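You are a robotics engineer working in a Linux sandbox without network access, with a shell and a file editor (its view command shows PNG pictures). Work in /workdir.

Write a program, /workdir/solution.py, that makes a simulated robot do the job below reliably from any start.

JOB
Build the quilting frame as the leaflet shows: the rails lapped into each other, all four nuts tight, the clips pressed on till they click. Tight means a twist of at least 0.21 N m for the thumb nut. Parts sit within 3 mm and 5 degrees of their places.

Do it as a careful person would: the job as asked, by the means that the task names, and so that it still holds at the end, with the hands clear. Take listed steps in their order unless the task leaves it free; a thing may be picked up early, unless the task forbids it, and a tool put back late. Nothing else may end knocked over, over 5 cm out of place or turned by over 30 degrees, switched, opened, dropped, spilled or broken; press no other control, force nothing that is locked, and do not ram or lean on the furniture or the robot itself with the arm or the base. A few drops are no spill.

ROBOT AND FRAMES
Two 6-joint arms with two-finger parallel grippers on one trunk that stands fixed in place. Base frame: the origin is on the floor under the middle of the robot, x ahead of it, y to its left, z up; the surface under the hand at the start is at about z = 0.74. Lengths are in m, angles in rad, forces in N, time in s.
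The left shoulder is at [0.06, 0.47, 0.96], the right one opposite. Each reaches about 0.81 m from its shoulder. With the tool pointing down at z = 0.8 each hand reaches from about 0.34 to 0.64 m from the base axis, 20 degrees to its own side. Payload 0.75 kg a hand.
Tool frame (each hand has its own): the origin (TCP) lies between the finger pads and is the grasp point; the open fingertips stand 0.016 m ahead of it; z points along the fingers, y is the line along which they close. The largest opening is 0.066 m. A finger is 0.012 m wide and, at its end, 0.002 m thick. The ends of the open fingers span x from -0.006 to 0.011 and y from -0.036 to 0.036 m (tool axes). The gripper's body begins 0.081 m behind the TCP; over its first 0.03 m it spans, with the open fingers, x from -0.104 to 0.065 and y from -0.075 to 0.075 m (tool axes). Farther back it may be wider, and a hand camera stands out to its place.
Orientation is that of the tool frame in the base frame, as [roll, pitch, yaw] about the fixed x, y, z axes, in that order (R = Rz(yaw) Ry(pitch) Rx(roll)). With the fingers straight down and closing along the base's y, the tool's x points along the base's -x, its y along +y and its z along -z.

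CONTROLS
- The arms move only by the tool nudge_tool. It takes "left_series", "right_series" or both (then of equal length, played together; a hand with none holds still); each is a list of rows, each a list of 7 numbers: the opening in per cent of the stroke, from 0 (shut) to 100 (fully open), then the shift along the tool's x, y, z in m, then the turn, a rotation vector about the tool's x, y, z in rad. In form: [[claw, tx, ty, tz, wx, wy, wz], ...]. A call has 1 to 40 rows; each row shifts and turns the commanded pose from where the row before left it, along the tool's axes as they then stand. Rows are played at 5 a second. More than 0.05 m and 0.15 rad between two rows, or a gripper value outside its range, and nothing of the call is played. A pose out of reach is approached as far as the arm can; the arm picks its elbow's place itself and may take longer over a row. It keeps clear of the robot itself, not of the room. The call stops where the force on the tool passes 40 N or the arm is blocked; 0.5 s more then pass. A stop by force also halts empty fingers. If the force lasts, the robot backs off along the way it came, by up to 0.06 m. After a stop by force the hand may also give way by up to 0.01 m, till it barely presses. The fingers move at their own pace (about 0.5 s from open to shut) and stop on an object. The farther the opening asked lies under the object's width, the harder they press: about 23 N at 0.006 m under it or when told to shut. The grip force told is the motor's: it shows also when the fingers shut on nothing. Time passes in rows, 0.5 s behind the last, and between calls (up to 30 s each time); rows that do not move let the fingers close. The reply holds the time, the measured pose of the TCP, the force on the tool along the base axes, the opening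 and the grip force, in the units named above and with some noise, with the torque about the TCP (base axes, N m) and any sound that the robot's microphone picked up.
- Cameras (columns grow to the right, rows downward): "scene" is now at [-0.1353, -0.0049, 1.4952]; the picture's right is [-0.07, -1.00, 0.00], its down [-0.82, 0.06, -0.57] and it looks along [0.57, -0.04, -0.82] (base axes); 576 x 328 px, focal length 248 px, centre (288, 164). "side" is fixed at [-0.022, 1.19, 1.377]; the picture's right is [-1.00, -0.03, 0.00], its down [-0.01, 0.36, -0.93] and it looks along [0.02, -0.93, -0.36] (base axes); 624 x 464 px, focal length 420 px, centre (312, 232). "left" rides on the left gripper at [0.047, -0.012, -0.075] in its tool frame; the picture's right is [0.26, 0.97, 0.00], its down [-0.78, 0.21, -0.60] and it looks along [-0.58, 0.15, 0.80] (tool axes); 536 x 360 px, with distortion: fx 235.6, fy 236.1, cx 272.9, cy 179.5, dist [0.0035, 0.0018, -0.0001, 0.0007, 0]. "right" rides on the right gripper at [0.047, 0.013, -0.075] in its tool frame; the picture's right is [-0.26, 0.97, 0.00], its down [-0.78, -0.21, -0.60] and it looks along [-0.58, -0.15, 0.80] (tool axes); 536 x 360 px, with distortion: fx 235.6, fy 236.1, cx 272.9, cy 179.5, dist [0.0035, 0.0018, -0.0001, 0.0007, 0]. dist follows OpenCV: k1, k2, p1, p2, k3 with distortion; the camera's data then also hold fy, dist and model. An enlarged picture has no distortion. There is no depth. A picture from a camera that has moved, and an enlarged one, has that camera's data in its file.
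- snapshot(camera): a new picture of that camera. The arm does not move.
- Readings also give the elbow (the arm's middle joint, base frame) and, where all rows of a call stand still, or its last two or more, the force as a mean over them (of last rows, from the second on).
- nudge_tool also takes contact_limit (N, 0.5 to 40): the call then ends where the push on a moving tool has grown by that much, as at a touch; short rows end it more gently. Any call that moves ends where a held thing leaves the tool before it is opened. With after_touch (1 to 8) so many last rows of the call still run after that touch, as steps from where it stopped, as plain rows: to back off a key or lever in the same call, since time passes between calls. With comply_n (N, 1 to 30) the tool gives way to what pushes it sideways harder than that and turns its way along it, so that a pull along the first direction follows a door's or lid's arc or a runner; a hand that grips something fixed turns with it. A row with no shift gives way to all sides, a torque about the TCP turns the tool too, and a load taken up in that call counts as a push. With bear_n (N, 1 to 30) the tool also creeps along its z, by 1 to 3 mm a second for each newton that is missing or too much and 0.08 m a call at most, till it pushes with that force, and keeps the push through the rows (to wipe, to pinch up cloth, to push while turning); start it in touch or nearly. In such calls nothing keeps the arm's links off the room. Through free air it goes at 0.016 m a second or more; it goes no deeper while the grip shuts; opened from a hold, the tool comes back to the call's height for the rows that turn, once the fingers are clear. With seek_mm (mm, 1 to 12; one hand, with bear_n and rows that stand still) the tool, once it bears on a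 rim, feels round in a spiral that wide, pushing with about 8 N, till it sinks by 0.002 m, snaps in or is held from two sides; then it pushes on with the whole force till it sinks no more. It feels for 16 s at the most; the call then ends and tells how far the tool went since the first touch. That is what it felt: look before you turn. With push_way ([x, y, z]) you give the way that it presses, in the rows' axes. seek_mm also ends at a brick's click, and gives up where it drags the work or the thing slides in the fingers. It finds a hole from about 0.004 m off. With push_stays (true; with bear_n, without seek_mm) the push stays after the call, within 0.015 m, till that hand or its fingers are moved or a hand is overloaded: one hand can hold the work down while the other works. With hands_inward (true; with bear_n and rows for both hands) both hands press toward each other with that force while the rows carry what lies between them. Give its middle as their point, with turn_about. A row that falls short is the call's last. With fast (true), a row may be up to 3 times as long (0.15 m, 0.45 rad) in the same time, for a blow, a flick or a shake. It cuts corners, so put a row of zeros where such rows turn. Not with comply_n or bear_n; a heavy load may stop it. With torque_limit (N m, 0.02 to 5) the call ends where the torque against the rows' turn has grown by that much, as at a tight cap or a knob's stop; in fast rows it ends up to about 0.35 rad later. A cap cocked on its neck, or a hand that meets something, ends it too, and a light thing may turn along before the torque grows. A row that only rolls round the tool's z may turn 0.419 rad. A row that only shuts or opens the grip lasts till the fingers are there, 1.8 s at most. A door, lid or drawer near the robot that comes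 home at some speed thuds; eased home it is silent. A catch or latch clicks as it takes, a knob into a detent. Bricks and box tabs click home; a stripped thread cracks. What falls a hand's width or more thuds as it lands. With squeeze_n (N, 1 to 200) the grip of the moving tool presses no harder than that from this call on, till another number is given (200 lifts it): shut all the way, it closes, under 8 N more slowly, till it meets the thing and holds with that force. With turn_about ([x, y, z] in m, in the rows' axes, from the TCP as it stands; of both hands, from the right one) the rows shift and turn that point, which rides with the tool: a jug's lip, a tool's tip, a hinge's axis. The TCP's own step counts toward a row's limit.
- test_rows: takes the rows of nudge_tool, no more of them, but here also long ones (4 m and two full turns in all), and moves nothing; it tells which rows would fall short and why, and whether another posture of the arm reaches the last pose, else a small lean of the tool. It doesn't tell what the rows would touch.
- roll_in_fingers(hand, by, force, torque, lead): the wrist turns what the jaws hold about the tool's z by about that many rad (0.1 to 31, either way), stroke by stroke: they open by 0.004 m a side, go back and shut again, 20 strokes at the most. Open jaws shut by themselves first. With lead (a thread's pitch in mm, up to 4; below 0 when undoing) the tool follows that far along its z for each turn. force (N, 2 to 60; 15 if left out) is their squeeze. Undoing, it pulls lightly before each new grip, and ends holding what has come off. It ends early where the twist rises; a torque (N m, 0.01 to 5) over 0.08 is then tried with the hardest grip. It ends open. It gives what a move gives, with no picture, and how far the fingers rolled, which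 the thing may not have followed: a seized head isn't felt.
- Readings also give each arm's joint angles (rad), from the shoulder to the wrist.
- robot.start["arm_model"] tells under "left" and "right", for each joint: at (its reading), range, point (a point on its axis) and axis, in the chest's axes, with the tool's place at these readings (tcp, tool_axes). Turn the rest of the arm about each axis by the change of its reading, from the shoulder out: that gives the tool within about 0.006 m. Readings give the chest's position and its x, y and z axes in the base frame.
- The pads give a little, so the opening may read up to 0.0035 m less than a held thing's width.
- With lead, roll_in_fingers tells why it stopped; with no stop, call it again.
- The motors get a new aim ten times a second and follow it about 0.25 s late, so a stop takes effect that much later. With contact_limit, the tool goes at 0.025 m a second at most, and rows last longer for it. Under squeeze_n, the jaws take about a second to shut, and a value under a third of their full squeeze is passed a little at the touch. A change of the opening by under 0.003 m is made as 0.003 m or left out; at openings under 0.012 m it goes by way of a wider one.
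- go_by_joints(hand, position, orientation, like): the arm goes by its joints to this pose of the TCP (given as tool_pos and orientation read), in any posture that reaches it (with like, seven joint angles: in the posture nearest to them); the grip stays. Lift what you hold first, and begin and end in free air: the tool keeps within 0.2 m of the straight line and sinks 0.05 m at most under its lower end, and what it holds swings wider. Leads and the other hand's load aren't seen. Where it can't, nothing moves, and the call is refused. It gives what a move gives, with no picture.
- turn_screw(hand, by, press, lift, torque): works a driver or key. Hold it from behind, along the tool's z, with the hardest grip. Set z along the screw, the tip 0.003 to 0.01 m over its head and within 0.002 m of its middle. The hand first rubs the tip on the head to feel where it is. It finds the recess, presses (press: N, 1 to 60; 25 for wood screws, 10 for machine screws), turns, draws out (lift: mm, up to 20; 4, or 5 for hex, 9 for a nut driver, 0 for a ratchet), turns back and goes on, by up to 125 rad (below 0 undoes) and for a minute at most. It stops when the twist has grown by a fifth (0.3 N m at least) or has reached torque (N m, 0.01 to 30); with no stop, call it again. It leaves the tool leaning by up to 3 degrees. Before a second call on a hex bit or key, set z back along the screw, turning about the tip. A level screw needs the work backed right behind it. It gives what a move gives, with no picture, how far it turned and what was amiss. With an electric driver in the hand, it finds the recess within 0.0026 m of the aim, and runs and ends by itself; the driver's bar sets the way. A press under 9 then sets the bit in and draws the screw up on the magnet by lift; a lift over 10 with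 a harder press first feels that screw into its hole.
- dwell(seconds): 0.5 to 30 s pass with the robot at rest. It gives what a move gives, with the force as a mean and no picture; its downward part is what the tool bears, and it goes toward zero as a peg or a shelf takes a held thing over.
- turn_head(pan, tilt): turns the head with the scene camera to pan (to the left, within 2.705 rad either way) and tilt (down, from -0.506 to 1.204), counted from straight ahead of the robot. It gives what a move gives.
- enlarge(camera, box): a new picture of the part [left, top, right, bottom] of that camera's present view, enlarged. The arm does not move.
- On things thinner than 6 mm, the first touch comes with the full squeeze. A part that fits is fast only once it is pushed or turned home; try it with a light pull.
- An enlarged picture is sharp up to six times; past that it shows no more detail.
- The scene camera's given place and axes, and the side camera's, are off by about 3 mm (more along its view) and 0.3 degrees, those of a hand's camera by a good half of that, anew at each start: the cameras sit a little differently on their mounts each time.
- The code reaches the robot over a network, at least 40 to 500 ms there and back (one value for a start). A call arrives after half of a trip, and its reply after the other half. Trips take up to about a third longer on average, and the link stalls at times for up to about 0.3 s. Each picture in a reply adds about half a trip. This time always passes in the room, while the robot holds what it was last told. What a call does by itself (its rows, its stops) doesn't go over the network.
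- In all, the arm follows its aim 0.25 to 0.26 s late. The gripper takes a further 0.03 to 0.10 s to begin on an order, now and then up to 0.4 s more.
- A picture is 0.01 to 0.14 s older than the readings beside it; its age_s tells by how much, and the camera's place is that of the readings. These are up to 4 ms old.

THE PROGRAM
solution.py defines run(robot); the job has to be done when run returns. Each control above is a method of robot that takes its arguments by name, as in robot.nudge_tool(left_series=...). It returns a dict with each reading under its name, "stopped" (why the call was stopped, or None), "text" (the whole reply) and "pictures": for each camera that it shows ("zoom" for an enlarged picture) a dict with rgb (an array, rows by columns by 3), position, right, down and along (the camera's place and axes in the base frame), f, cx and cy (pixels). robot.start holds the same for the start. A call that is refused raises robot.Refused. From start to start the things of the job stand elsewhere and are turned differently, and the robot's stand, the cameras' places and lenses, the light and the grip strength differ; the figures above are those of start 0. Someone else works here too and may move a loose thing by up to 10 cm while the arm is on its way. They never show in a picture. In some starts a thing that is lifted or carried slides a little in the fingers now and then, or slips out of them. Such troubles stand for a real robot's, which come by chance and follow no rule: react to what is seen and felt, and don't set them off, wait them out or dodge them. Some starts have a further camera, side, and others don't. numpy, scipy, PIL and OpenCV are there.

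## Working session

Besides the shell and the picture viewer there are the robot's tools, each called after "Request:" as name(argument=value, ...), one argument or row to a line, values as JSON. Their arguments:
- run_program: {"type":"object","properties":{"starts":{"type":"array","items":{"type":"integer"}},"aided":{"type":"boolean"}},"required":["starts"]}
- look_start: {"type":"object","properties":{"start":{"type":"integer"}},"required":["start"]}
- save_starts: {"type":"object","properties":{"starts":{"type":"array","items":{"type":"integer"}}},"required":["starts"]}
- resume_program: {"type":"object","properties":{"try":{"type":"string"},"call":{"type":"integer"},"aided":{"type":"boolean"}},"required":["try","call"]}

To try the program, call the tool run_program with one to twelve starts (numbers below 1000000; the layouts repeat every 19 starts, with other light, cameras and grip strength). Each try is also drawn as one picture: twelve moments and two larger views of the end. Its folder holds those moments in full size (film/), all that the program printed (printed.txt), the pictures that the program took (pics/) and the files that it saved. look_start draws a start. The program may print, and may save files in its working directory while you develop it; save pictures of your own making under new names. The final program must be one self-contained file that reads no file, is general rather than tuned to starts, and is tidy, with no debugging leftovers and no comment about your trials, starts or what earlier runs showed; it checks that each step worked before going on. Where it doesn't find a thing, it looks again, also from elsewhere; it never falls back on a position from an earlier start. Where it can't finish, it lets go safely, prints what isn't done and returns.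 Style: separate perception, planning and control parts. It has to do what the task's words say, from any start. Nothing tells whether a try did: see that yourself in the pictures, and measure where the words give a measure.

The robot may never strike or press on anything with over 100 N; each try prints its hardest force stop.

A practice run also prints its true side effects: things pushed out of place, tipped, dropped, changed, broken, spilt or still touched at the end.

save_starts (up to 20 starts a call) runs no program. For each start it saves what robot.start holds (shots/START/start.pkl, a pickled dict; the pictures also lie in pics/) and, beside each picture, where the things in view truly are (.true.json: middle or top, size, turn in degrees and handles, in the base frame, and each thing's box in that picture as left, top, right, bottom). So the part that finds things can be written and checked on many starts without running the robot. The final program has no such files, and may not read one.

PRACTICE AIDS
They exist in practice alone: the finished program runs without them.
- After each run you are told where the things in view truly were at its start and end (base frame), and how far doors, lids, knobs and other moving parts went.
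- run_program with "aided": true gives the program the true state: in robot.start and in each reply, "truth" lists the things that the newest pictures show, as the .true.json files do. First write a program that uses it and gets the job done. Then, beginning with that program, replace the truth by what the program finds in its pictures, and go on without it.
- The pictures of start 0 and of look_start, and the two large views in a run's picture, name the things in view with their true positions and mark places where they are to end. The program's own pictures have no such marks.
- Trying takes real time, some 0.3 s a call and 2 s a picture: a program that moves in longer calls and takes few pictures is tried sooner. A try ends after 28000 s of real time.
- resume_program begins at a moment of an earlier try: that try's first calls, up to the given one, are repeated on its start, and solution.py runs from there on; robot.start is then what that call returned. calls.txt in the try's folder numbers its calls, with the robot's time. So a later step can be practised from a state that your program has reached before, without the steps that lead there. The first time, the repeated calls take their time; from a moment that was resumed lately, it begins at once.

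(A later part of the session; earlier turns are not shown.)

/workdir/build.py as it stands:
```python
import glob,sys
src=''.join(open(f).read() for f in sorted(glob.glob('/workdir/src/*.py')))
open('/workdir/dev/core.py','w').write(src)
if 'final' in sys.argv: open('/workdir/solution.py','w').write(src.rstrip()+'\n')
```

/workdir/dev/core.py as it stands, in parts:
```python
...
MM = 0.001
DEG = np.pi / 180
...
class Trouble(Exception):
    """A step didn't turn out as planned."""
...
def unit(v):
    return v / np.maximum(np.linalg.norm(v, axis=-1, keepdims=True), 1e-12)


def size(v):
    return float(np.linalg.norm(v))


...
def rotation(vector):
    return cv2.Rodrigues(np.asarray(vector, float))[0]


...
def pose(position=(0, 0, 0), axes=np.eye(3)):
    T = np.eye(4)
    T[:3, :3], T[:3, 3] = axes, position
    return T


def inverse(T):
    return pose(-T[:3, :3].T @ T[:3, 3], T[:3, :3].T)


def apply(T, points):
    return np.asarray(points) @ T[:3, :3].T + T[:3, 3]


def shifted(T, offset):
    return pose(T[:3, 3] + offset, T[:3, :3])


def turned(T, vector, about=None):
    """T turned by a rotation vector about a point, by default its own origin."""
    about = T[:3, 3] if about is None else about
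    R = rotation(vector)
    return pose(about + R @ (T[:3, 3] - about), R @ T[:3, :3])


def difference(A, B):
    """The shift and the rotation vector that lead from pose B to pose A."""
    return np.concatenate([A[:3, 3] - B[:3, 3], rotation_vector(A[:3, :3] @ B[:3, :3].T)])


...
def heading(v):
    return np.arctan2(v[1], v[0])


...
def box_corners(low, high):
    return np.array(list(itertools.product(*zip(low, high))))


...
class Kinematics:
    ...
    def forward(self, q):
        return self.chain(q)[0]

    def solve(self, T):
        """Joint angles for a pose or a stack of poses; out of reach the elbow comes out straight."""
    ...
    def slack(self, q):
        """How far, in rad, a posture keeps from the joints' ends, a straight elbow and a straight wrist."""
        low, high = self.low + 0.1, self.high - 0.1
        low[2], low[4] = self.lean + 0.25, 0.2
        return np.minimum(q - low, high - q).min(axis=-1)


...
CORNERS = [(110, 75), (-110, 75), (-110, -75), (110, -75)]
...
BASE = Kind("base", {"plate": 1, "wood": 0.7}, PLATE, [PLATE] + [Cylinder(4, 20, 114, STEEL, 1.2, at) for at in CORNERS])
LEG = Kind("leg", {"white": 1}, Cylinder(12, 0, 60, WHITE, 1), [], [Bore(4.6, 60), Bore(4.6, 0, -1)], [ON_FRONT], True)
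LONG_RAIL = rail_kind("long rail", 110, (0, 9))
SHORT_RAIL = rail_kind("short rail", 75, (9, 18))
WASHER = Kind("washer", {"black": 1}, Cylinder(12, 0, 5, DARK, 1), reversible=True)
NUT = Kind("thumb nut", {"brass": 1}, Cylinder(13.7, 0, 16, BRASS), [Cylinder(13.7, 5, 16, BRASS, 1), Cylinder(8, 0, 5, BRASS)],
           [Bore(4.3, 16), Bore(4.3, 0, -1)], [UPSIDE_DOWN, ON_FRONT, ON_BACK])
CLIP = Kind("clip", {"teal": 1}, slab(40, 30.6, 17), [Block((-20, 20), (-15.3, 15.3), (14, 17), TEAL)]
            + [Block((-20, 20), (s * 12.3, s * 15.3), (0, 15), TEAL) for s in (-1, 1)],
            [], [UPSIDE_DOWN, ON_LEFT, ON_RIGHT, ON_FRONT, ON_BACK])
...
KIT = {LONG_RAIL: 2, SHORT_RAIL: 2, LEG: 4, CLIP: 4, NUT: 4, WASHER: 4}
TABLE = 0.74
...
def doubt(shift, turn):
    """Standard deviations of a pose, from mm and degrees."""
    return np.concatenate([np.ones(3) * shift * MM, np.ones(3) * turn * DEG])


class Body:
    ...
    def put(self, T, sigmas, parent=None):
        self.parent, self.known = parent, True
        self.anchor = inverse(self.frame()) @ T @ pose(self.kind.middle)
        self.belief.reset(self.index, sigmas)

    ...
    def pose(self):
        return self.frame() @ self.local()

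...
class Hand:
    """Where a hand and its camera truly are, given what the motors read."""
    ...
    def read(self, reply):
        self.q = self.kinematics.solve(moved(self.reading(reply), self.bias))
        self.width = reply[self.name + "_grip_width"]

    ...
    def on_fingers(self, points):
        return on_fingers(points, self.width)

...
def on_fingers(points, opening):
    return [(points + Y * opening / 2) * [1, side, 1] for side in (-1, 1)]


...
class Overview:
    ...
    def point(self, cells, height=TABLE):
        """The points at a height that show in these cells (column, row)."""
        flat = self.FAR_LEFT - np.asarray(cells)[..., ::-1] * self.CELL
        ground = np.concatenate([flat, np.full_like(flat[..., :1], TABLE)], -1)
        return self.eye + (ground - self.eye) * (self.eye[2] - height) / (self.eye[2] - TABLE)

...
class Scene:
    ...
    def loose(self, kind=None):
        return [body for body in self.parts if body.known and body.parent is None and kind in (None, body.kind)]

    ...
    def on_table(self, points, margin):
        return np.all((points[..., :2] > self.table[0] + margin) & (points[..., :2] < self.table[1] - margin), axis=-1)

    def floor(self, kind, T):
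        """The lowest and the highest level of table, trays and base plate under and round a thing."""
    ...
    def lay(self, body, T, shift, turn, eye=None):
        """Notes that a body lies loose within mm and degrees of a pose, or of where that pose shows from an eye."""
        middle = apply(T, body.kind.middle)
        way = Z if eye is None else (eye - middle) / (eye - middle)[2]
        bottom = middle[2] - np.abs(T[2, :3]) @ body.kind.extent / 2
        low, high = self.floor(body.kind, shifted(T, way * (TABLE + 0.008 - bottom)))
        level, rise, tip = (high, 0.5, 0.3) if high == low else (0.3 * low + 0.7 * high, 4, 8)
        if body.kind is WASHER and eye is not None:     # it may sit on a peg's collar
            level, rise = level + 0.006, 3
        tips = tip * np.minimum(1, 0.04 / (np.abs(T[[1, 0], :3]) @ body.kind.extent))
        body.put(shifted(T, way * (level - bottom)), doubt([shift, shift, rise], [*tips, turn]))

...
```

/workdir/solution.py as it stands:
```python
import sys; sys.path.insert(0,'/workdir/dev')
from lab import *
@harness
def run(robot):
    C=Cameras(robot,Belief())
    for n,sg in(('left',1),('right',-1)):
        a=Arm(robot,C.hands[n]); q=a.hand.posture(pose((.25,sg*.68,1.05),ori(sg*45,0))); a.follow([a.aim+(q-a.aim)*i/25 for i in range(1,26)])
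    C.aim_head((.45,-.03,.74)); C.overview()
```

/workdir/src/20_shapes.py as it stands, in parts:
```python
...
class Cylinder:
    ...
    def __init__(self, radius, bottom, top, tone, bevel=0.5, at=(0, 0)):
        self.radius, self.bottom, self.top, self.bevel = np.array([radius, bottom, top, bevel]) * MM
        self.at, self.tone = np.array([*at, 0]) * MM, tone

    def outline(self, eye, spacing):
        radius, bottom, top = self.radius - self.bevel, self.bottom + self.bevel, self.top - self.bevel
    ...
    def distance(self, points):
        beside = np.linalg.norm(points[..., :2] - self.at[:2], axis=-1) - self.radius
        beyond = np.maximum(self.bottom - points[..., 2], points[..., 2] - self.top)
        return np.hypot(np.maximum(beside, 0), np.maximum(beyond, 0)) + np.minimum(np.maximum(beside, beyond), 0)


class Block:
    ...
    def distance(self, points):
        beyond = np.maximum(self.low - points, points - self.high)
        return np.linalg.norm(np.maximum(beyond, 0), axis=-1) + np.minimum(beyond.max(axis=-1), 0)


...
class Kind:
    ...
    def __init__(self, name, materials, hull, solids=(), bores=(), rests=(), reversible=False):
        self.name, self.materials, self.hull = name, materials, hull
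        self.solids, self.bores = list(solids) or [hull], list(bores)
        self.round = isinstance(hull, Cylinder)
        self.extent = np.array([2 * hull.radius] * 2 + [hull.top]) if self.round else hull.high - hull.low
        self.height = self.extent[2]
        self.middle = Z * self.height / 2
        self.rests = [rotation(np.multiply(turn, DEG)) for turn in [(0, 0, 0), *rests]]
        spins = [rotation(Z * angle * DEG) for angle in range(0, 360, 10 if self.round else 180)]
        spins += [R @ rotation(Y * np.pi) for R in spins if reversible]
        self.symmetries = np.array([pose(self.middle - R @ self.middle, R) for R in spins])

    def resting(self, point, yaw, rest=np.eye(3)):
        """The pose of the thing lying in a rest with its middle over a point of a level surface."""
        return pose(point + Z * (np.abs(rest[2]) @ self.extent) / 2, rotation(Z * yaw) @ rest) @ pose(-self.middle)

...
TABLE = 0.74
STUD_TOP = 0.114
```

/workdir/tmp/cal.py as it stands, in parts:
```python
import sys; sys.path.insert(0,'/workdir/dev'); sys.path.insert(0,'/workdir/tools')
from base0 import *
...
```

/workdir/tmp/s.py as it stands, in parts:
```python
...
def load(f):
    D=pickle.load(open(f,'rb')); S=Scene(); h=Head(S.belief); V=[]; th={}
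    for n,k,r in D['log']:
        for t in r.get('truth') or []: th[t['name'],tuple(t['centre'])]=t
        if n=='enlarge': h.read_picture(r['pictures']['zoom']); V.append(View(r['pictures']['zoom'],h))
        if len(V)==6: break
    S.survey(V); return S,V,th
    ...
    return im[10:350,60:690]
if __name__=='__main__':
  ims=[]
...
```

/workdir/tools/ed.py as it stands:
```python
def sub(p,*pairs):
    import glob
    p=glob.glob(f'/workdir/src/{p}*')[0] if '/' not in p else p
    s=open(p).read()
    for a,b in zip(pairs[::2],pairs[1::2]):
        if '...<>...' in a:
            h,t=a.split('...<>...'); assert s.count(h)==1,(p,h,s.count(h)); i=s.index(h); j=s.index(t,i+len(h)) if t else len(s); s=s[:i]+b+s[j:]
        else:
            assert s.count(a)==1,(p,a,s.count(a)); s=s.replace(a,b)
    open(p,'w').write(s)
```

Request:
run_program(
  starts=[0,2,6,7,10,12,17],
  aided=true,
)

```text
start 0: the program ran to its end; ended at 13 s after 10 calls; force stops 0; side effects: none; picture: runs/019_start0/film.png
truly, at the start (base frame, m): frame base middle [0.5, -0.099, 0.797], turned -17.0 degrees; long rail middle [0.536, 0.098, 0.757], turned 4.0 degrees; short rail middle [0.528, 0.206, 0.757], turned 4.0 degrees; long rail middle [0.532, 0.152, 0.757], turned 4.0 degrees; short rail middle [0.524, 0.26, 0.757], turned 4.0 degrees; turned leg middle [0.594, -0.307, 0.778], turned 92.0 degrees; turned leg middle [0.6, -0.36, 0.778], turned 92.0 degrees; washer middle [0.462, -0.373, 0.757], turned -90.0 degrees; turned leg middle [0.628, -0.423, 0.778], turned 119.0 degrees; washer middle [0.462, -0.427, 0.757], turned -90.0 degrees; turned leg middle [0.587, -0.504, 0.778], turned 117.0 degrees; washer middle [0.462, -0.481, 0.757], turned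 -90.0 degrees; thumb nut middle [0.517, -0.318, 0.756], turned -76.0 degrees; quilt clip middle [0.369, -0.292, 0.756], turned 112.0 degrees; thumb nut middle [0.537, -0.373, 0.756], turned -90.0 degrees; quilt clip middle [0.387, -0.373, 0.756], turned 0.0 degrees
truly, at the end (base frame, m): frame base middle [0.5, -0.099, 0.797], turned -17.0 degrees; long rail middle [0.536, 0.098, 0.757], turned 4.0 degrees; short rail middle [0.528, 0.206, 0.757], turned 4.0 degrees; long rail middle [0.532, 0.152, 0.757], turned 4.0 degrees; short rail middle [0.524, 0.26, 0.757], turned 4.0 degrees; turned leg middle [0.594, -0.307, 0.778], turned 92.0 degrees; turned leg middle [0.6, -0.36, 0.778], turned 92.0 degrees; turned leg middle [0.628, -0.423, 0.778], turned 119.0 degrees; turned leg middle [0.587, -0.504, 0.778], turned 117.0 degrees; thumb nut middle [0.517, -0.318, 0.756], turned -76.0 degrees; quilt clip middle [0.369, -0.292, 0.756], turned 112.0 degrees; thumb nut middle [0.537, -0.373, 0.756], turned -90.0 degrees; quilt clip middle [0.387, -0.373, 0.756], turned 0.0 degrees; thumb nut middle [0.537, -0.427, 0.756], turned -90.0 degrees; quilt clip middle [0.387, -0.427, 0.756], turned 0.0 degrees; thumb nut middle [0.537, -0.481, 0.756], turned -90.0 degrees

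start 2: the program ran to its end; ended at 16 s after 10 calls; force stops 0; side effects: none; picture: runs/019_start2/film.png
truly, at the start (base frame, m): frame base middle [0.476, -0.001, 0.797], turned -159.0 degrees; long rail middle [0.447, 0.205, 0.757], turned -1.0 degrees; short rail middle [0.449, 0.313, 0.757], turned -1.0 degrees; long rail middle [0.409, 0.255, 0.757], turned -180.0 degrees; short rail middle [0.449, 0.367, 0.757], turned -1.0 degrees; turned leg middle [0.593, -0.219, 0.778], turned 131.0 degrees; washer middle [0.412, -0.219, 0.757], turned -90.0 degrees; turned leg middle [0.562, -0.273, 0.778], turned -90.0 degrees; washer middle [0.412, -0.273, 0.757], turned -90.0 degrees; turned leg middle [0.562, -0.327, 0.778], turned -90.0 degrees; washer middle [0.412, -0.327, 0.757], turned -90.0 degrees; turned leg middle [0.592, -0.386, 0.778], turned -59.0 degrees; washer middle [0.412, -0.381, 0.757], turned -90.0 degrees; thumb nut middle [0.487, -0.219, 0.756], turned -90.0 degrees; quilt clip middle [0.337, -0.219, 0.756], turned 0.0 degrees; thumb nut middle [0.515, -0.265, 0.756], turned -104.0 degrees
truly, at the end (base frame, m): frame base middle [0.476, -0.001, 0.797], turned -159.0 degrees; long rail middle [0.447, 0.205, 0.757], turned -1.0 degrees; short rail middle [0.449, 0.313, 0.757], turned -1.0 degrees; long rail middle [0.409, 0.255, 0.757], turned -180.0 degrees; short rail middle [0.449, 0.367, 0.757], turned -1.0 degrees; turned leg middle [0.593, -0.219, 0.778], turned 131.0 degrees; washer middle [0.412, -0.219, 0.757], turned -90.0 degrees; turned leg middle [0.562, -0.273, 0.778], turned -90.0 degrees; washer middle [0.412, -0.273, 0.757], turned -90.0 degrees; turned leg middle [0.562, -0.327, 0.778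], turned -90.0 degrees; washer middle [0.412, -0.327, 0.757], turned -90.0 degrees; turned leg middle [0.592, -0.386, 0.778], turned -59.0 degrees; washer middle [0.412, -0.381, 0.757], turned -90.0 degrees; thumb nut middle [0.487, -0.219, 0.756], turned -90.0 degrees; quilt clip middle [0.337, -0.219, 0.756], turned 0.0 degrees; thumb nut middle [0.515, -0.265, 0.756], turned -104.0 degrees

start 6: the program ran to its end; ended at 15 s after 10 calls; force stops 0; side effects: none; picture: runs/019_start6/film.png
truly, at the start (base frame, m): frame base middle [0.425, 0.049, 0.797], turned 103.0 degrees; long rail middle [0.4, 0.249, 0.757], turned 0.0 degrees; short rail middle [0.4, 0.357, 0.757], turned 0.0 degrees; long rail middle [0.4, 0.303, 0.757], turned 0.0 degrees; short rail middle [0.467, 0.439, 0.757], turned 176.0 degrees; turned leg middle [0.512, -0.169, 0.778], turned -90.0 degrees; washer middle [0.362, -0.169, 0.757], turned -90.0 degrees; turned leg middle [0.512, -0.223, 0.778], turned -90.0 degrees; washer middle [0.362, -0.223, 0.757], turned -90.0 degrees; turned leg middle [0.535, -0.288, 0.778], turned 156.0 degrees; washer middle [0.362, -0.277, 0.757], turned -90.0 degrees; turned leg middle [0.488, -0.327, 0.778], turned -18.0 degrees; washer middle [0.362, -0.331, 0.757], turned -90.0 degrees; thumb nut middle [0.437, -0.169, 0.756], turned -90.0 degrees; quilt clip middle [0.296, -0.148, 0.756], turned -32.0 degrees; thumb nut middle [0.418, -0.216, 0.756], turned -139.0 degrees
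truly, at the end (base frame, m): frame base middle [0.425, 0.049, 0.797], turned 103.0 degrees; long rail middle [0.4, 0.249, 0.757], turned 0.0 degrees; short rail middle [0.4, 0.357, 0.757], turned 0.0 degrees; long rail middle [0.4, 0.303, 0.757], turned 0.0 degrees; short rail middle [0.467, 0.439, 0.757], turned 176.0 degrees; turned leg middle [0.512, -0.169, 0.778], turned -90.0 degrees; washer middle [0.362, -0.169, 0.757], turned -90.0 degrees; turned leg middle [0.512, -0.223, 0.778], turned -90.0 degrees; washer middle [0.362, -0.223, 0.757], turned -90.0 degrees; turned leg middle [0.535, -0.288, 0.778], turned 156.0 degrees; washer middle [0.362, -0.277, 0.757], turned -90.0 degrees; turned leg middle [0.488, -0.327, 0.778], turned -18.0 degrees; thumb nut middle [0.437, -0.169, 0.756], turned -90.0 degrees; quilt clip middle [0.296, -0.148, 0.756], turned -32.0 degrees; thumb nut middle [0.418, -0.216, 0.756], turned -139.0 degrees; quilt clip middle [0.287, -0.223, 0.756], turned 0.0 degrees

start 7: the program ran to its end; ended at 17 s after 10 calls; force stops 0; side effects: none; picture: runs/019_start7/film.png
truly, at the start (base frame, m): frame base middle [0.395, -0.081, 0.797], turned 5.0 degrees; long rail middle [0.407, 0.162, 0.757], turned -9.0 degrees; short rail middle [0.425, 0.268, 0.757], turned -9.0 degrees; long rail middle [0.416, 0.215, 0.757], turned -9.0 degrees; short rail middle [0.434, 0.322, 0.757], turned -9.0 degrees; turned leg middle [0.514, -0.261, 0.778], turned -93.0 degrees; washer middle [0.364, -0.252, 0.757], turned -93.0 degrees; turned leg middle [0.511, -0.314, 0.778], turned -93.0 degrees; washer middle [0.361, -0.306, 0.757], turned -93.0 degrees; turned leg middle [0.534, -0.378, 0.778], turned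 49.0 degrees; washer middle [0.358, -0.36, 0.757], turned -93.0 degrees; turned leg middle [0.456, -0.41, 0.778], turned -82.0 degrees; washer middle [0.354, -0.413, 0.757], turned -93.0 degrees; thumb nut middle [0.439, -0.256, 0.756], turned -93.0 degrees; quilt clip middle [0.274, -0.247, 0.756], turned -62.0 degrees; thumb nut middle [0.436, -0.31, 0.756], turned -93.0 degrees
truly, at the end (base frame, m): frame base middle [0.395, -0.081, 0.797], turned 5.0 degrees; long rail middle [0.407, 0.162, 0.757], turned -9.0 degrees; short rail middle [0.425, 0.268, 0.757], turned -9.0 degrees; long rail middle [0.416, 0.215, 0.757], turned -9.0 degrees; short rail middle [0.434, 0.322, 0.757], turned -9.0 degrees; turned leg middle [0.514, -0.261, 0.778], turned -93.0 degrees; washer middle [0.364, -0.252, 0.757], turned -93.0 degrees; turned leg middle [0.511, -0.314, 0.778], turned -93.0 degrees; washer middle [0.361, -0.306, 0.757], turned -93.0 degrees; turned leg middle [0.534, -0.378, 0.778], turned 49.0 degrees; turned leg middle [0.456, -0.41, 0.778], turned -82.0 degrees; thumb nut middle [0.439, -0.256, 0.756], turned -93.0 degrees; quilt clip middle [0.274, -0.247, 0.756], turned -62.0 degrees; thumb nut middle [0.436, -0.31, 0.756], turned -93.0 degrees; quilt clip middle [0.286, -0.301, 0.756], turned -3.0 degrees; thumb nut middle [0.433, -0.364, 0.756], turned -93.0 degrees

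start 10: the program ran to its end; ended at 14 s after 10 calls; force stops 0; side effects: none; picture: runs/019_start10/film.png
truly, at the start (base frame, m): frame base middle [0.55, -0.004, 0.797], turned -103.0 degrees; long rail middle [0.596, 0.22, 0.757], turned 3.0 degrees; short rail middle [0.591, 0.328, 0.757], turned 3.0 degrees; long rail middle [0.593, 0.274, 0.757], turned 3.0 degrees; short rail middle [0.588, 0.382, 0.757], turned 3.0 degrees; turned leg middle [0.662, -0.219, 0.778], turned -90.0 degrees; washer middle [0.512, -0.219, 0.757], turned -90.0 degrees; turned leg middle [0.685, -0.275, 0.778], turned -115.0 degrees; washer middle [0.512, -0.273, 0.757], turned -90.0 degrees; turned leg middle [0.689, -0.337, 0.778], turned -70.0 degrees; washer middle [0.512, -0.327, 0.757], turned -90.0 degrees; turned leg middle [0.676, -0.407, 0.778], turned -132.0 degrees; washer middle [0.512, -0.381, 0.757], turned -90.0 degrees; thumb nut middle [0.587, -0.219, 0.756], turned -90.0 degrees; quilt clip middle [0.451, -0.22, 0.756], turned -133.0 degrees; thumb nut middle [0.587, -0.273, 0.756], turned -90.0 degrees
truly, at the end (base frame, m): frame base middle [0.55, -0.004, 0.797], turned -103.0 degrees; long rail middle [0.596, 0.22, 0.757], turned 3.0 degrees; short rail middle [0.591, 0.328, 0.757], turned 3.0 degrees; long rail middle [0.593, 0.274, 0.757], turned 3.0 degrees; short rail middle [0.588, 0.382, 0.757], turned 3.0 degrees; turned leg middle [0.662, -0.219, 0.778], turned -90.0 degrees; turned leg middle [0.685, -0.275, 0.778], turned -115.0 degrees; washer middle [0.512, -0.273, 0.757], turned -90.0 degrees; turned leg middle [0.689, -0.337, 0.778], turned -70.0 degrees; turned leg middle [0.676, -0.407, 0.778],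 turned -132.0 degrees; thumb nut middle [0.587, -0.219, 0.756], turned -90.0 degrees; quilt clip middle [0.451, -0.22, 0.756], turned -133.0 degrees; thumb nut middle [0.587, -0.273, 0.756], turned -90.0 degrees; quilt clip middle [0.437, -0.273, 0.756], turned 0.0 degrees; thumb nut middle [0.587, -0.327, 0.756], turned -90.0 degrees; quilt clip middle [0.437, -0.327, 0.756], turned 0.0 degrees

start 12: the program ran to its end; ended at 17 s after 10 calls; force stops 0; side effects: none; picture: runs/019_start12/film.png
truly, at the start (base frame, m): frame base middle [0.555, -0.017, 0.797], turned -81.0 degrees; long rail middle [0.503, 0.203, 0.757], turned -10.0 degrees; short rail middle [0.521, 0.31, 0.757], turned -10.0 degrees; long rail middle [0.512, 0.257, 0.757], turned -10.0 degrees; short rail middle [0.53, 0.363, 0.757], turned -10.0 degrees; turned leg middle [0.582, -0.23, 0.778], turned 59.0 degrees; washer middle [0.462, -0.219, 0.757], turned -90.0 degrees; turned leg middle [0.612, -0.273, 0.778], turned -90.0 degrees; washer middle [0.462, -0.273, 0.757], turned -90.0 degrees; turned leg middle [0.644, -0.327, 0.778], turned -90.0 degrees; washer middle [0.462, -0.327, 0.757], turned -90.0 degrees; turned leg middle [0.636, -0.378, 0.778], turned -28.0 degrees; washer middle [0.462, -0.381, 0.757], turned -90.0 degrees; thumb nut middle [0.537, -0.219, 0.756], turned -90.0 degrees; quilt clip middle [0.387, -0.219, 0.756], turned 0.0 degrees; thumb nut middle [0.537, -0.273, 0.756], turned -90.0 degrees
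truly, at the end (base frame, m): frame base middle [0.555, -0.017, 0.797], turned -81.0 degrees; long rail middle [0.503, 0.203, 0.757], turned -10.0 degrees; short rail middle [0.521, 0.31, 0.757], turned -10.0 degrees; long rail middle [0.512, 0.257, 0.757], turned -10.0 degrees; short rail middle [0.53, 0.363, 0.757], turned -10.0 degrees; turned leg middle [0.582, -0.23, 0.778], turned 59.0 degrees; washer middle [0.462, -0.219, 0.757], turned -90.0 degrees; turned leg middle [0.612, -0.273, 0.778], turned -90.0 degrees; washer middle [0.462, -0.273, 0.757], turned -90.0 degrees; turned leg middle [0.644, -0.327, 0.778], turned -90.0 degrees; turned leg middle [0.636, -0.378, 0.778], turned -28.0 degrees; thumb nut middle [0.537, -0.219, 0.756], turned -90.0 degrees; quilt clip middle [0.387, -0.219, 0.756], turned 0.0 degrees; thumb nut middle [0.537, -0.273, 0.756], turned -90.0 degrees; quilt clip middle [0.387, -0.273, 0.756], turned 0.0 degrees; thumb nut middle [0.55, -0.326, 0.756], turned -37.0 degrees

start 17: the program ran to its end; ended at 14 s after 10 calls; force stops 0; side effects: none; picture: runs/019_start17/film.png
truly, at the start (base frame, m): frame base middle [0.466, -0.075, 0.797], turned -169.0 degrees; long rail middle [0.435, 0.162, 0.757], turned 6.0 degrees; short rail middle [0.424, 0.27, 0.757], turned 6.0 degrees; long rail middle [0.429, 0.216, 0.757], turned 6.0 degrees; short rail middle [0.364, 0.319, 0.757], turned -166.0 degrees; turned leg middle [0.563, -0.269, 0.778], turned -90.0 degrees; washer middle [0.413, -0.269, 0.757], turned -90.0 degrees; turned leg middle [0.543, -0.312, 0.778], turned -69.0 degrees; washer middle [0.413, -0.323, 0.757], turned -90.0 degrees; turned leg middle [0.54, -0.369, 0.778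], turned -61.0 degrees; washer middle [0.413, -0.377, 0.757], turned -90.0 degrees; turned leg middle [0.563, -0.431, 0.778], turned -90.0 degrees; washer middle [0.413, -0.431, 0.757], turned -90.0 degrees; thumb nut middle [0.488, -0.269, 0.756], turned -90.0 degrees; quilt clip middle [0.338, -0.269, 0.756], turned 0.0 degrees; thumb nut middle [0.488, -0.323, 0.756], turned -90.0 degrees
truly, at the end (base frame, m): frame base middle [0.466, -0.075, 0.797], turned -169.0 degrees; long rail middle [0.435, 0.162, 0.757], turned 6.0 degrees; short rail middle [0.424, 0.27, 0.757], turned 6.0 degrees; long rail middle [0.429, 0.216, 0.757], turned 6.0 degrees; short rail middle [0.364, 0.319, 0.757], turned -166.0 degrees; turned leg middle [0.563, -0.269, 0.778], turned -90.0 degrees; washer middle [0.413, -0.269, 0.757], turned -90.0 degrees; turned leg middle [0.543, -0.312, 0.778], turned -69.0 degrees; turned leg middle [0.54, -0.369, 0.778], turned -61.0 degrees; turned leg middle [0.563, -0.431, 0.778], turned -90.0 degrees; thumb nut middle [0.488, -0.269, 0.756], turned -90.0 degrees; quilt clip middle [0.338, -0.269, 0.756], turned 0.0 degrees; thumb nut middle [0.488, -0.323, 0.756], turned -90.0 degrees; quilt clip middle [0.338, -0.323, 0.756], turned 0.0 degrees; thumb nut middle [0.488, -0.377, 0.756], turned -90.0 degrees; quilt clip middle [0.338, -0.377, 0.756], turned 0.0 degrees
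```

```bash
cd /workdir && cat > src/50_plan.py <<'E'


# ======================================================================================
# Planning
# ======================================================================================

class Seat:
    """A part's place on the base; coming down, the part first meets stud or rail `entry` above it."""

    def __init__(self, kind, at, entry, yaw=0):
        self.kind, self.place, self.entry = kind, pose(np.multiply(at, MM), rotation(Z * yaw * DEG)), entry * MM
        self.body, self.done = None, False


def leaflet():
    """The seats, step by step."""
    return [[Seat(LEG, (x, y, 20), 94) for x, y in CORNERS],
            [Seat(LONG_RAIL, (0, y, 80), 34) for y in (-75, 75)],
            [Seat(SHORT_RAIL, (x, 0, 80), 25, 90) for x in (-110, 110)],
            [Seat(WASHER, (x, y, 98), 16) for x, y in CORNERS],
            [Seat(NUT, (x, y, 103), 11) for x, y in CORNERS],
            [Seat(CLIP, (x, y, 84), 14, yaw) for x, y, yaw in ((0, 75, 0), (0, -75, 0), (110, 0, 90), (-110, 0, 90))]]


def grip_pose(point, depth, tilt, facing=0):
    """The tool's pose with a point so deep inside its pads' lowest edge, leaning with the camera underneath."""
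    axes = rotation(Z * facing) @ rotation(Y * (np.pi - tilt))
    on_pads = [2.5 * MM + max(0, 5 * MM - depth) * np.clip(tilt / (25 * DEG), -1, 1), 0, 0.016 - depth]
    return pose(point - axes @ on_pads, axes)


class Grips:
    """The ways to hold a kind of thing. A spot is its x, its z and its depth in the pads, in mm, and a cost."""

    TILTS = np.array([-25, -12, 0, 10, 20, 28, 35, 41, 46, 51, 56]) * DEG

    def __init__(self, width, spots):
        self.width, self.opening = width * MM, (width + 14) * MM
        self.poses = np.array([grip_pose(np.array([x, 0, z]) * MM, depth * MM, tilt)
                               for x, z, depth, _ in spots for tilt in self.TILTS])
        self.costs = np.array([spot[3] + 0.8 * tilt ** 2 for spot in spots for tilt in self.TILTS])


GRIPS = {LEG: Grips(24, [(0, 53, 7, 0)]),
         LONG_RAIL: Grips(24, [(x, 10, 6.5, (x / 50) ** 2) for x in (-50, -25, 0, 25, 50)]),
         SHORT_RAIL: Grips(24, [(x, 10, 6.5, (x / 36) ** 2) for x in (-36, -18, 0, 18, 36)]),
         WASHER: Grips(23, [(0, 2.5, 4, 0), (0, 3, 2, 0.5)]),
         NUT: Grips(28, [(0, 10.5, 4.5, 0)]),
         CLIP: Grips(31, [(0, 11, 6, 0)]),
         BASE: Grips(8, [(0, 55, 14, 0)])}


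def hand_cloud(opening):
    """Points on the hand, and the room that each should have."""
    sections = np.array([[(-2, 0, 16), (7.5, 0, 16), (7.5, 3.5, 16), (-2, 3.5, 16)],
                         [(-25, 6, -46), (27, 6, -46), (24, 30, -46), (-20, 30, -46)]]) * MM
    finger = np.vstack([sections[0] + share * (sections[1] - sections[0]) for share in (0, 0.1, 0.25, 0.42, 0.6, 0.8, 1)])
    points = on_fingers(finger, opening)
    for block in Hand.HOUSING:
        lines = [np.linspace(a, b, 2 + int((b - a) / step)) for a, b, step in zip(block.low, block.high, (0.022, 0.022, 1))]
        points.append(np.stack(np.meshgrid(*lines), -1).reshape(-1, 3))
    points = np.vstack(points)
    return points, np.interp(-points[:, 2], [-0.016, 0.07], [0.004, 0.014])


def room(points, things, within=0.02):
    """How far each point is from the nearest of some things, as far as that lies within a bound."""
    free = np.full(points.shape[:-1], within)
    for thing in things:
        T = thing.pose()
        solids = thing.kind.solids if thing.kind not in KIT else [thing.kind.hull]
        low, high = thing.kind.bounds(T)
        near = points[..., 2] < high[2] + within
        near[near] = np.all((points[near, :2] > low[:2] - within) & (points[near, :2] < high[:2] + within), axis=-1)
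        if near.any():
            local = apply(inverse(T), points[near])
            free[near] = np.min([free[near], *(solid.distance(local) for solid in solids)], axis=0)
    return free


def apply_all(poses, points):
    return points @ np.swapaxes(poses[..., :3, :3], -1, -2) + poses[..., None, :3, 3]


class Planner:
    """Chooses hands, grips, places and paths. The lower a cost, the better; an infinite one can't be done."""

    CLEAR_HEIGHT = 0.88
    APPROACH = 0.085

    def __init__(self, scene, hands):
        self.scene, self.hands, self.failures = scene, hands, []

    def strain(self, hand, tools):
        """The cost of postures in which the arm moves inexactly."""
        kinematics = hand.kinematics
        q = kinematics.solve(tools)
        elbow, wrist = q[..., 2] - kinematics.lean, q[..., 4]
        cost = ((1 - elbow).clip(0) / 0.38) ** 3 + ((0.6 - wrist).clip(0) / 0.3) ** 2 + 0.03 * q[..., 5] ** 2
        return np.where((kinematics.slack(q) > 0.05) & (elbow > 0.4), cost, np.inf), q

    def crowding(self, tools, opening, body):
        """The cost of coming near the table or other things than the body that is handled."""
        cloud, wanted = hand_cloud(opening)
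        points = apply_all(tools, cloud)
        raised = points + Z * np.interp(wanted, [0.004, 0.008], [0.003, 0])[:, None]    # fingertips may skim a top
        free = np.minimum(room(raised, [thing for thing in self.scene.things() if thing is not body]), raised[..., 2] - TABLE)
        lack = (1 - free / wanted).max(axis=-1).clip(0)
        return np.where(lack < 0.85, 5 * lack ** 2, np.inf)

    def handling(self, hand, tools, body, rise, thorough=True):
        """The cost of taking or leaving a body with the tool at these poses, with the ways in and out."""
        cost, q = self.strain(hand, tools)
        able = np.isfinite(cost)
        if not thorough or not able.any():
            return cost
        tools, q, worst = tools[able], q[able], cost[able]
        behind = [tools @ pose(-Z * self.APPROACH * share) for share in (0.4, 1)]
        for other, weight in zip([pose(Z * rise) @ tools, *behind], (1, 0.5, 0.3)):
            strain, posture = self.strain(hand, other)
            worst = np.maximum(worst, np.where(np.abs(posture - q).max(axis=-1) < 1, weight * strain, np.inf))
        worst += np.max([self.crowding(T, GRIPS[body.kind].opening, body) for T in (tools, behind[0])], axis=0)
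        for T in self.failures:
            same_place = np.linalg.norm(tools[:, :3, 3] - T[:3, 3], axis=1) < 0.025
            worst += same_place * np.exp(2 * (np.sum(tools[:, :3, :3] * T[:3, :3], axis=(1, 2)) - 3))
        cost[able] = worst
        return cost

    def holds(self, body, places, rise, thorough=True):
        """For each place, hand and grip the least cost of handling the body there, and the symmetry that gives it."""
        tools = (places[..., None, :, :] @ body.kind.symmetries)[..., None, :, :] @ GRIPS[body.kind].poses
        costs = np.stack([self.handling(hand, tools, body, rise, thorough) for hand in self.hands], -3)
        return costs.min(axis=-2) + GRIPS[body.kind].costs / 2, costs.argmin(axis=-2)

    def stations(self, body):
        """Free, level places to set a body down, and their costs."""
        kind, base = body.kind, self.scene.base.pose()
        grid = np.stack(np.meshgrid(*[np.arange(-0.6, 0.61, 0.03 if kind.round else 0.025)] * 2, 0), -1).reshape(-1, 3)
        spots = apply(base, grid)
        spots = spots[self.scene.on_table(spots, 0.04) & (spots[:, 0] < 0.62) & (np.abs(spots[:, 1]) < 0.33)]
        things = [thing for thing in self.scene.things() if thing is not body]
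        yaws = heading(base[:3, 0]) + np.arange(0, 1 if kind.round else 180, 30) * DEG
        places = np.array([pose(spot, rotation(Z * yaw)) for spot in spots for yaw in yaws])
        foot = np.unique(kind.cloud(0.013) * [1, 1, 0], axis=0)
        points = apply_all(places, foot + 0.008 * unit(foot * [1, kind.extent[0] / kind.extent[1], 0]))
        levels = self.scene.levels(points)
        points[..., 2], places[:, 2, 3] = levels + 0.02, levels[:, 0]
        free = room(points, things).min(axis=1)
        good = (np.ptp(levels, axis=1) < MM) & (free > 0.008) & self.scene.on_table(points, -0.03).all(axis=1)
        return places[good], 2.5 + 30 * (0.02 - free[good])

    def route(self, body, seat, direct=False):
        """The cheapest way of a loose body to a seat, if need be by stations, where hand and grip may change.

        Gives its cost and its first stage: the hand, the tool's pose in the body's axes, and the station if any.
        """
        start, symmetries = self.holds(body, body.pose(), 0.04)
        end = self.holds(body, shifted(self.scene.base.pose() @ seat.place, Z * 0.004), seat.entry + 0.015)[0]
        onward, station = end, None
        if not direct and (start + end).min() > 3.5:
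            onward, station = self.detour(body, start, end)
        hand, grip = best = np.unravel_index(np.argmin(start + onward), start.shape)
        return (start + onward)[best], self.hands[hand], body.kind.symmetries[symmetries[best]] @ GRIPS[body.kind].poses[grip], station

    def detour(self, body, start, end):
        """The costs onward from each first hold, and the first station; stations are checked only as they are chosen."""
        places, fees = self.stations(body)
        if not len(places):
            return end, None
        costs = np.concatenate([self.holds(body, places[k:k + 50], 0, False)[0] for k in range(0, len(places), 50)])
        checked = np.zeros(len(places), bool)
        while True:
            last = costs + (fees + (costs + end).min(axis=(1, 2)))[:, None, None]
            onward = np.minimum(end, last.min(axis=0))
            through = costs + (fees + (costs + onward).min(axis=(1, 2)))[:, None, None]
            if (start + end).min() <= (start + through).min():
                return end, None
            chosen = [np.argmin((start + through).min(axis=(1, 2)))]
            hold = np.unravel_index(np.argmin(costs[chosen[0]] + onward), end.shape)
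            chosen += [np.argmin(last[:, hold[0], hold[1]])] * int(onward[hold] < end[hold])
            if checked[chosen].all():
                return through[chosen[0]], places[chosen[0]]
            costs[chosen], checked[chosen] = self.holds(body, places[chosen], 0.04)[0], True

    def placing(self, hand, body, places, rise, fees=0):
        """The best of some places for a held body, turned as suits the arm."""
        poses = np.reshape(places, (-1, 1, 4, 4)) @ body.kind.symmetries
        tools = pose(Z * 0.004) @ poses @ inverse(body.local())
        costs = self.handling(hand, tools, body, rise) + np.reshape(fees, (-1, 1))
        if not np.isfinite(costs).any():
            raise Trouble(f"the {body.kind.name} can't be put down as it is held")
        return poses[np.unravel_index(np.argmin(costs), costs.shape)]

    def stroke(self, nut):
        """The hand and the tool's poses, round the middle of a nut's underside, for the best clockwise stroke."""
        grips, best = GRIPS[NUT], (-np.inf, None, None)
        spins = np.array([pose(axes=rotation(-Z * angle * DEG)) for angle in np.arange(0, 360, 7.5)])
        for hand, (grip, fee) in itertools.product(self.hands, zip(grips.poses, grips.costs)):
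            tools = pose(nut.pose()[:3, 3]) @ spins @ grip
            costs, q = self.handling(hand, tools, nut, 0.01), hand.kinematics.solve(tools)
            costs[np.abs(q - np.roll(q, 1, 0)).max(axis=1) > 0.5] = np.inf
            for begin, count in itertools.product(np.flatnonzero(np.isfinite(costs)), (5, 7, 9, 13, 17, 25)):
                arc = (begin + np.arange(count)) % len(spins)
                best = max(best, (1.5 * np.log(count) - costs[arc].max() - fee, hand, spins[arc] @ grip), key=first)
        if best[1] is None:
            raise Trouble("no hand can turn the nut")
        return best[1:]

    def remoteness(self, places):
        """The cost of building with the base at these poses: the small parts come from the right, the rails from the left."""
        studs = apply_all(places, STUDS)
        middles = (studs + np.roll(studs, 1, -2)) / 2
        left, right = [[np.linalg.norm((points - hand.kinematics.shoulder)[..., :2], axis=-1) for points in (studs, middles)]
                       for hand in self.hands]
        excess = np.concatenate([right[0] - 0.63, np.minimum(left[0], right[0]) - 0.6, np.minimum(left[1], right[1]) - 0.55], -1)
        return np.sum((excess.clip(0) / 0.05) ** 2, axis=-1)

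    def drag(self):
        """How to draw the base nearer by one stud, if that pays: the hand, the tool's pose in the base's axes, the shift."""
        base, best = self.scene.base, (0.5, None)
        shifts = np.stack(np.meshgrid(np.arange(-0.15, 0.03, 0.01), np.arange(-0.08, 0.09, 0.01), 0), -1).reshape(-1, 3)
        grips, spins = GRIPS[BASE], NUT.symmetries[:, None]
        for stud in STUDS * [1, 1, 0]:
            holds = (pose(stud) @ spins @ grips.poses).reshape(-1, 4, 4)
            gains = self.remoteness(base.pose()) - self.dragged(stud, shifts) - 6 * np.linalg.norm(shifts, axis=1)
            shift, tools = shifts[np.argmax(gains)], base.pose() @ holds
            sideways = 1 - (tools[:, :3, 1] @ unit(shift)) ** 2
            for hand in self.hands * int(gains.max() > best[0]):
                costs = self.handling(hand, tools, base, 0.07) + self.crowding(tools, 0.05, None) + sideways
                costs += 2 * np.tile(grips.costs, len(spins))
                best = max(best, (gains.max() - 0.4 * costs.min(), (hand, holds[np.argmin(costs)], shift)), key=first)
        return best[1]

    def dragged(self, stud, shifts, steps=8):
        """The remoteness of the base after a stud is drawn by each shift, while the base trails behind it."""
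        T, things = self.scene.base.pose(), self.scene.trays + self.scene.loose() + [self.scene.easel]
        rim = np.unique(BASE.cloud(0.015) * [1, 1, 0], axis=0)
        rim = rim[(np.abs(rim[:, :2]) > BASE.extent[:2] / 2 - MM).any(axis=1)] + Z * 0.008
        needed = min(0.008, room(apply(T, rim), things).min() - MM)
        yaws, free = np.full(len(shifts), heading(T[:3, 0])), np.ones(len(shifts), bool)
        places = np.tile(T, (len(shifts), 1, 1))
        for k in range(1, steps + 1):
            yaws += np.cross(places[:, :3, :3] @ stud, shifts / steps)[:, 2] / (0.09 ** 2 + stud @ stud)
            places[:, :3, :3] = Rotation.from_rotvec(yaws[:, None] * Z).as_matrix()
            places[:, :3, 3] = apply(T, stud) + shifts * k / steps - places[:, :3, :3] @ stud
            free &= room(apply_all(places, rim), things).min(axis=1) > needed
        overhang = (self.scene.table[0, 0] + 0.005 - apply_all(places, STUDS)[..., 0]).clip(0).sum(axis=1)
        return np.where(free & (overhang < 0.02), self.remoteness(places) + 30 * overhang, np.inf)

    def path(self, hand, start, goal, load=None):
        """Postures from start to goal, with the shoulder raised as far as hand and load need to clear everything."""
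        cloud = hand_cloud(0.066)[0]
        cloud = cloud if load is None else np.vstack([cloud, apply(load.local(), load.kind.cloud(0.03))])
        shares = np.linspace(0, 1, 25)
        postures, lifts = start + shares[:, None] * (goal - start), np.zeros(len(shares))
        for k, q in enumerate(postures):
            while lifts[k] < 0.7:
                points = apply(hand.kinematics.forward(q - lifts[k] * np.eye(6)[1]), cloud)
                easel = room(points, [self.scene.easel] if self.scene.easel else [], 0.03).min()
                if points[:, 2].min() > self.CLEAR_HEIGHT and easel > 0.02:
                    break
                lifts[k] += 0.02
        postures[:, 1] -= ndimage.uniform_filter1d(ndimage.maximum_filter1d(lifts, 5), 5)
        postures = np.vstack([start, postures, goal])
        lengths = np.append(0, np.cumsum(np.linalg.norm(np.diff(postures, axis=0) * [1, 1.2, 0.7, 0.45, 0.45, 0.45], axis=1)))
        eased = (1 - np.cos(np.linspace(0, np.pi, 4 + int(lengths[-1] / 0.05))[1:])) / 2
        return np.transpose([np.interp(eased * lengths[-1], lengths, joint) for joint in postures.T])
E
cat > /tmp/e.py <<'E'
import sys; sys.path.insert(0,'/workdir/tools')
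from ed import sub
sub('20_','STUD_TOP = 0.114','STUDS = np.array([(x, y, 114) for x, y in CORNERS]) * MM',
'''        self.at, self.tone = np.array([*at, 0]) * MM, tone
''','''        self.at, self.tone = np.array([*at, 0]) * MM, tone
        self.low, self.high = self.at + np.array([[-radius, -radius, bottom], [radius, radius, top]]) * MM
''','''    def resting(self''','''    def bounds(self, T):
        corners = apply(T, self.corners)
        return corners.min(axis=0), corners.max(axis=0)

    def resting(self''','''        self.middle = Z * self.height / 2
''','''        self.middle = Z * self.height / 2
        self.corners = box_corners(np.min([s.low for s in self.solids], 0), np.max([s.high for s in self.solids], 0))
''')
sub('42_','    def floor(self...<>...    def lay(','''    def levels(self, points):
        """The height of the table, tray or base plate under each point."""
        levels = np.full(points.shape[:-1], TABLE)
        for thing in self.trays + [self.base] * self.base.known:
            inside = thing.kind.solids[0].distance(apply(inverse(thing.pose()), points) * [1, 1, 0]) <= 0
            levels[inside] = TABLE + thing.kind.height
        return levels

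''','''        low, high = self.floor(body.kind, shifted(T, way * (TABLE + 0.008 - bottom)))
''','''        points = apply(T, body.kind.cloud())
        levels = self.levels(points + 0.004 * unit((points - middle) * [1, 1, 0]) + way * (TABLE + 0.008 - bottom))
        low, high = (TABLE, TABLE) if body is self.base else (levels.min(), levels.max())
''')
E
python3 /tmp/e.py; python3 build.py; python3 tmp/s.py 019
cat >> dev/dbg.py <<'E'

import io
def dumps(obj):
    class P(pickle.Pickler):
        def persistent_id(s,o):
            if isinstance(o,core.Kind): return next(k for k,v in vars(core).items() if v is o)
            if isinstance(o,Spy): return 'robot'
    f=io.BytesIO(); P(f).dump(obj); return f.getvalue()
def loads(b,robot=None):
    class U(pickle.Unpickler):
        def persistent_load(s,k): return robot if k=='robot' else getattr(core,k)
    return U(io.BytesIO(b)).load()
E
cat > tmp/plan.py <<'E'
import sys,os; sys.path[:0]=['tmp']
from s import *
def scene(n):
    f=glob.glob(f'runs/01[69]_start{n}/log.pkl')[0]; c=f'tmp/scene{n}.pkl'
    if not os.path.exists(c):
        S=load(f)[0]; st=pickle.load(open(f,'rb'))['start']; open(c,'wb').write(dumps((S,[Hand(S.belief,h,st) for h in('left','right')])))
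    return loads(open(c,'rb').read())
tilt=lambda T:int(round(np.arctan2(-T[2,0],-T[2,2])/DEG))
if __name__=='__main__':
 for n in sys.argv[1:]:
    S,H=scene(n); P=Planner(S,H); t0=time.time(); out=f'{n}: {P.remoteness(S.base.pose()):.1f}'
    for k in range(3):
        d=P.drag()
        if not d: break
        h,hold,sh=d; stud=min(STUDS*[1,1,0],key=lambda s:size(s-hold[:3,3])); T=S.base.pose()
        for i in range(8): T=shifted(turned(T,Z*np.cross(T[:3,:3]@stud,sh/8)[2]/(.0081+stud@stud),apply(T,stud)),sh/8)
        out+=f' drag {h.name[0]}{tilt(hold)} {sh[:2]} turn {difference(T,S.base.pose())[5]/DEG:.0f} -> {P.remoteness(T):.1f}'; S.base.put(T,doubt(1,1))
    print(out,'maxR %.2f'%np.linalg.norm((apply(S.base.pose(),STUDS)-H[1].kinematics.shoulder)[:,:2],axis=1).max()); out=''
    for step in leaflet():
        out+=' | '+step[0].kind.name[:2]
        for seat in sorted(step,key=lambda s:-size(apply(S.base.pose(),s.place[:3,3])-H[1].kinematics.shoulder)):
            b=min(S.loose(seat.kind),key=lambda b:P.route(b,seat,True)[0]); out+=' '
            for k in range(4):
                c,h,hold,st=P.route(b,seat); out+=(f'{c:.1f}' if k==0 else '')+f'{h.name[0].upper()}{tilt(hold)}'
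                if st is None: break
                out+='(%.2f,%.2f,%d)'%(*st[:2,3],(st[2,3]-.7399)*1e3); b.put(st,doubt(1,1))
            b.put(S.base.pose()@seat.place,doubt(1,1),S.base)
            if seat.kind is NUT: h,arc=P.stroke(b); out+=f'~{h.name[0]}{tilt(arc[0])}x{len(arc)}'
    print('  ',out,'%.0fs'%(time.time()-t0),flush=True)
E
python3 tmp/plan.py 0 4 & python3 tmp/plan.py 15 16; wait
```

```text
runs/019_start0/log.pkl 7.4s 21 [ 0.3  -0.71  0.92  0.48] {'base': 3, 'rail': 4, 'leg': 9, 'washer': 5, 'nut': 4, 'clip': 6}
runs/019_start10/log.pkl 7.8s 21 [ 0.35 -0.6   0.93  0.59] {'base': 3, 'rail': 3, 'leg': 5, 'washer': 4, 'nut': 4, 'clip': 3}
runs/019_start12/log.pkl 8.4s 20 [ 0.3  -0.62  0.93  0.58] {'base': 6, 'rail': 7, 'leg': 44, 'washer': 10, 'nut': 8, 'clip': 8}
runs/019_start17/log.pkl 7.0s 21 [ 0.24 -0.65  0.93  0.53] {'base': 5, 'rail': 10, 'leg': 6, 'washer': 4, 'nut': 5, 'clip': 4}
runs/019_start2/log.pkl 9.1s 21 [ 0.25 -0.6   0.93  0.57] {'base': 4, 'rail': 4, 'leg': 8, 'washer': 4, 'nut': 4, 'clip': 4}
runs/019_start6/log.pkl 7.4s 21 [ 0.22 -0.55  0.93  0.64] {'base': 5, 'rail': 6, 'leg': 10, 'washer': 6, 'nut': 5, 'clip': 6}
runs/019_start7/log.pkl 8.4s 21 [ 0.22 -0.65  0.93  0.54] {'base': 3, 'rail': 2, 'leg': 7, 'washer': 3, 'nut': 2, 'clip': 5}
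0: 12.6 drag r0 [-0.07 -0.08] turn 13 -> 0.1 maxR 0.61
    | le 0.2R28 0.0R10 0.0R0 0.0R10 | lo 2.4L41 3.1L10(0.34,0.13,0)R35 | sh 3.0L0(0.34,0.13,0)R35 0.7L41 | wa 0.3R20 0.0R0 0.0R0 0.0R0 | th 0.2R20~r28x13 0.0R10~r0x25 0.0R0~r0x25 0.0R0~r0x25 | cl 0.2R-12 0.1R0 0.0R0 0.1R-12 8s
15: 33.9 drag r0 [-0.08 -0.06] turn 3 -> 3.1 drag r35 [-0.02 -0.  ] turn 3 -> 1.5 maxR 0.64
    | le 0.4R35 0.1R20 0.0R10 0.3R28 | lo 4.8L46(0.46,-0.00,0)R35 3.7L35(0.46,-0.00,0)R28 | sh 4.4L20(0.44,0.02,0)R41 4.3L56 | wa 0.3R28 0.0R10 0.0R0 0.0R0 | th 0.3R28~r35x13 0.1R10~r20x17 0.0R0~r0x25 0.0R10~r0x25 | cl 0.7R-25 0.2R-12 0.0R0 2.5R0 8s
4: 49.1 drag r10 [-0.09 -0.07] turn -3 -> 9.9 maxR 0.70
    | le 1.1R46 0.2R28 0.1R10 0.3R28 | lo 0.8L20 infL-25 | sh infL-25 0.5L20 | wa 1.0R46 0.3R28 0.0R10 0.0R0 | th 0.9R46~l41x9 0.2R28~r35x13 0.0R10~r0x25 0.0R10~r0x25 | cl infL-25 0.6R-25 0.0R0 0.7R0 7s
16: 32.8 drag r10 [-0.11 -0.04] turn -15 -> 6.2 maxR 0.70
    | le 1.1R56 0.2R28 0.1R20 0.1R20 | lo 0.1L10 infL-25 | sh 1.9L46 3.3L0 | wa 1.0R46 0.1R20 0.1R10 0.0R0 | th 0.9R46~l28x13 0.1R20~r35x17 0.1R20~l0x25 0.0R0~r0x25 | cl 1.9R41 2.4R35 0.0R0 0.3R10 7s
```

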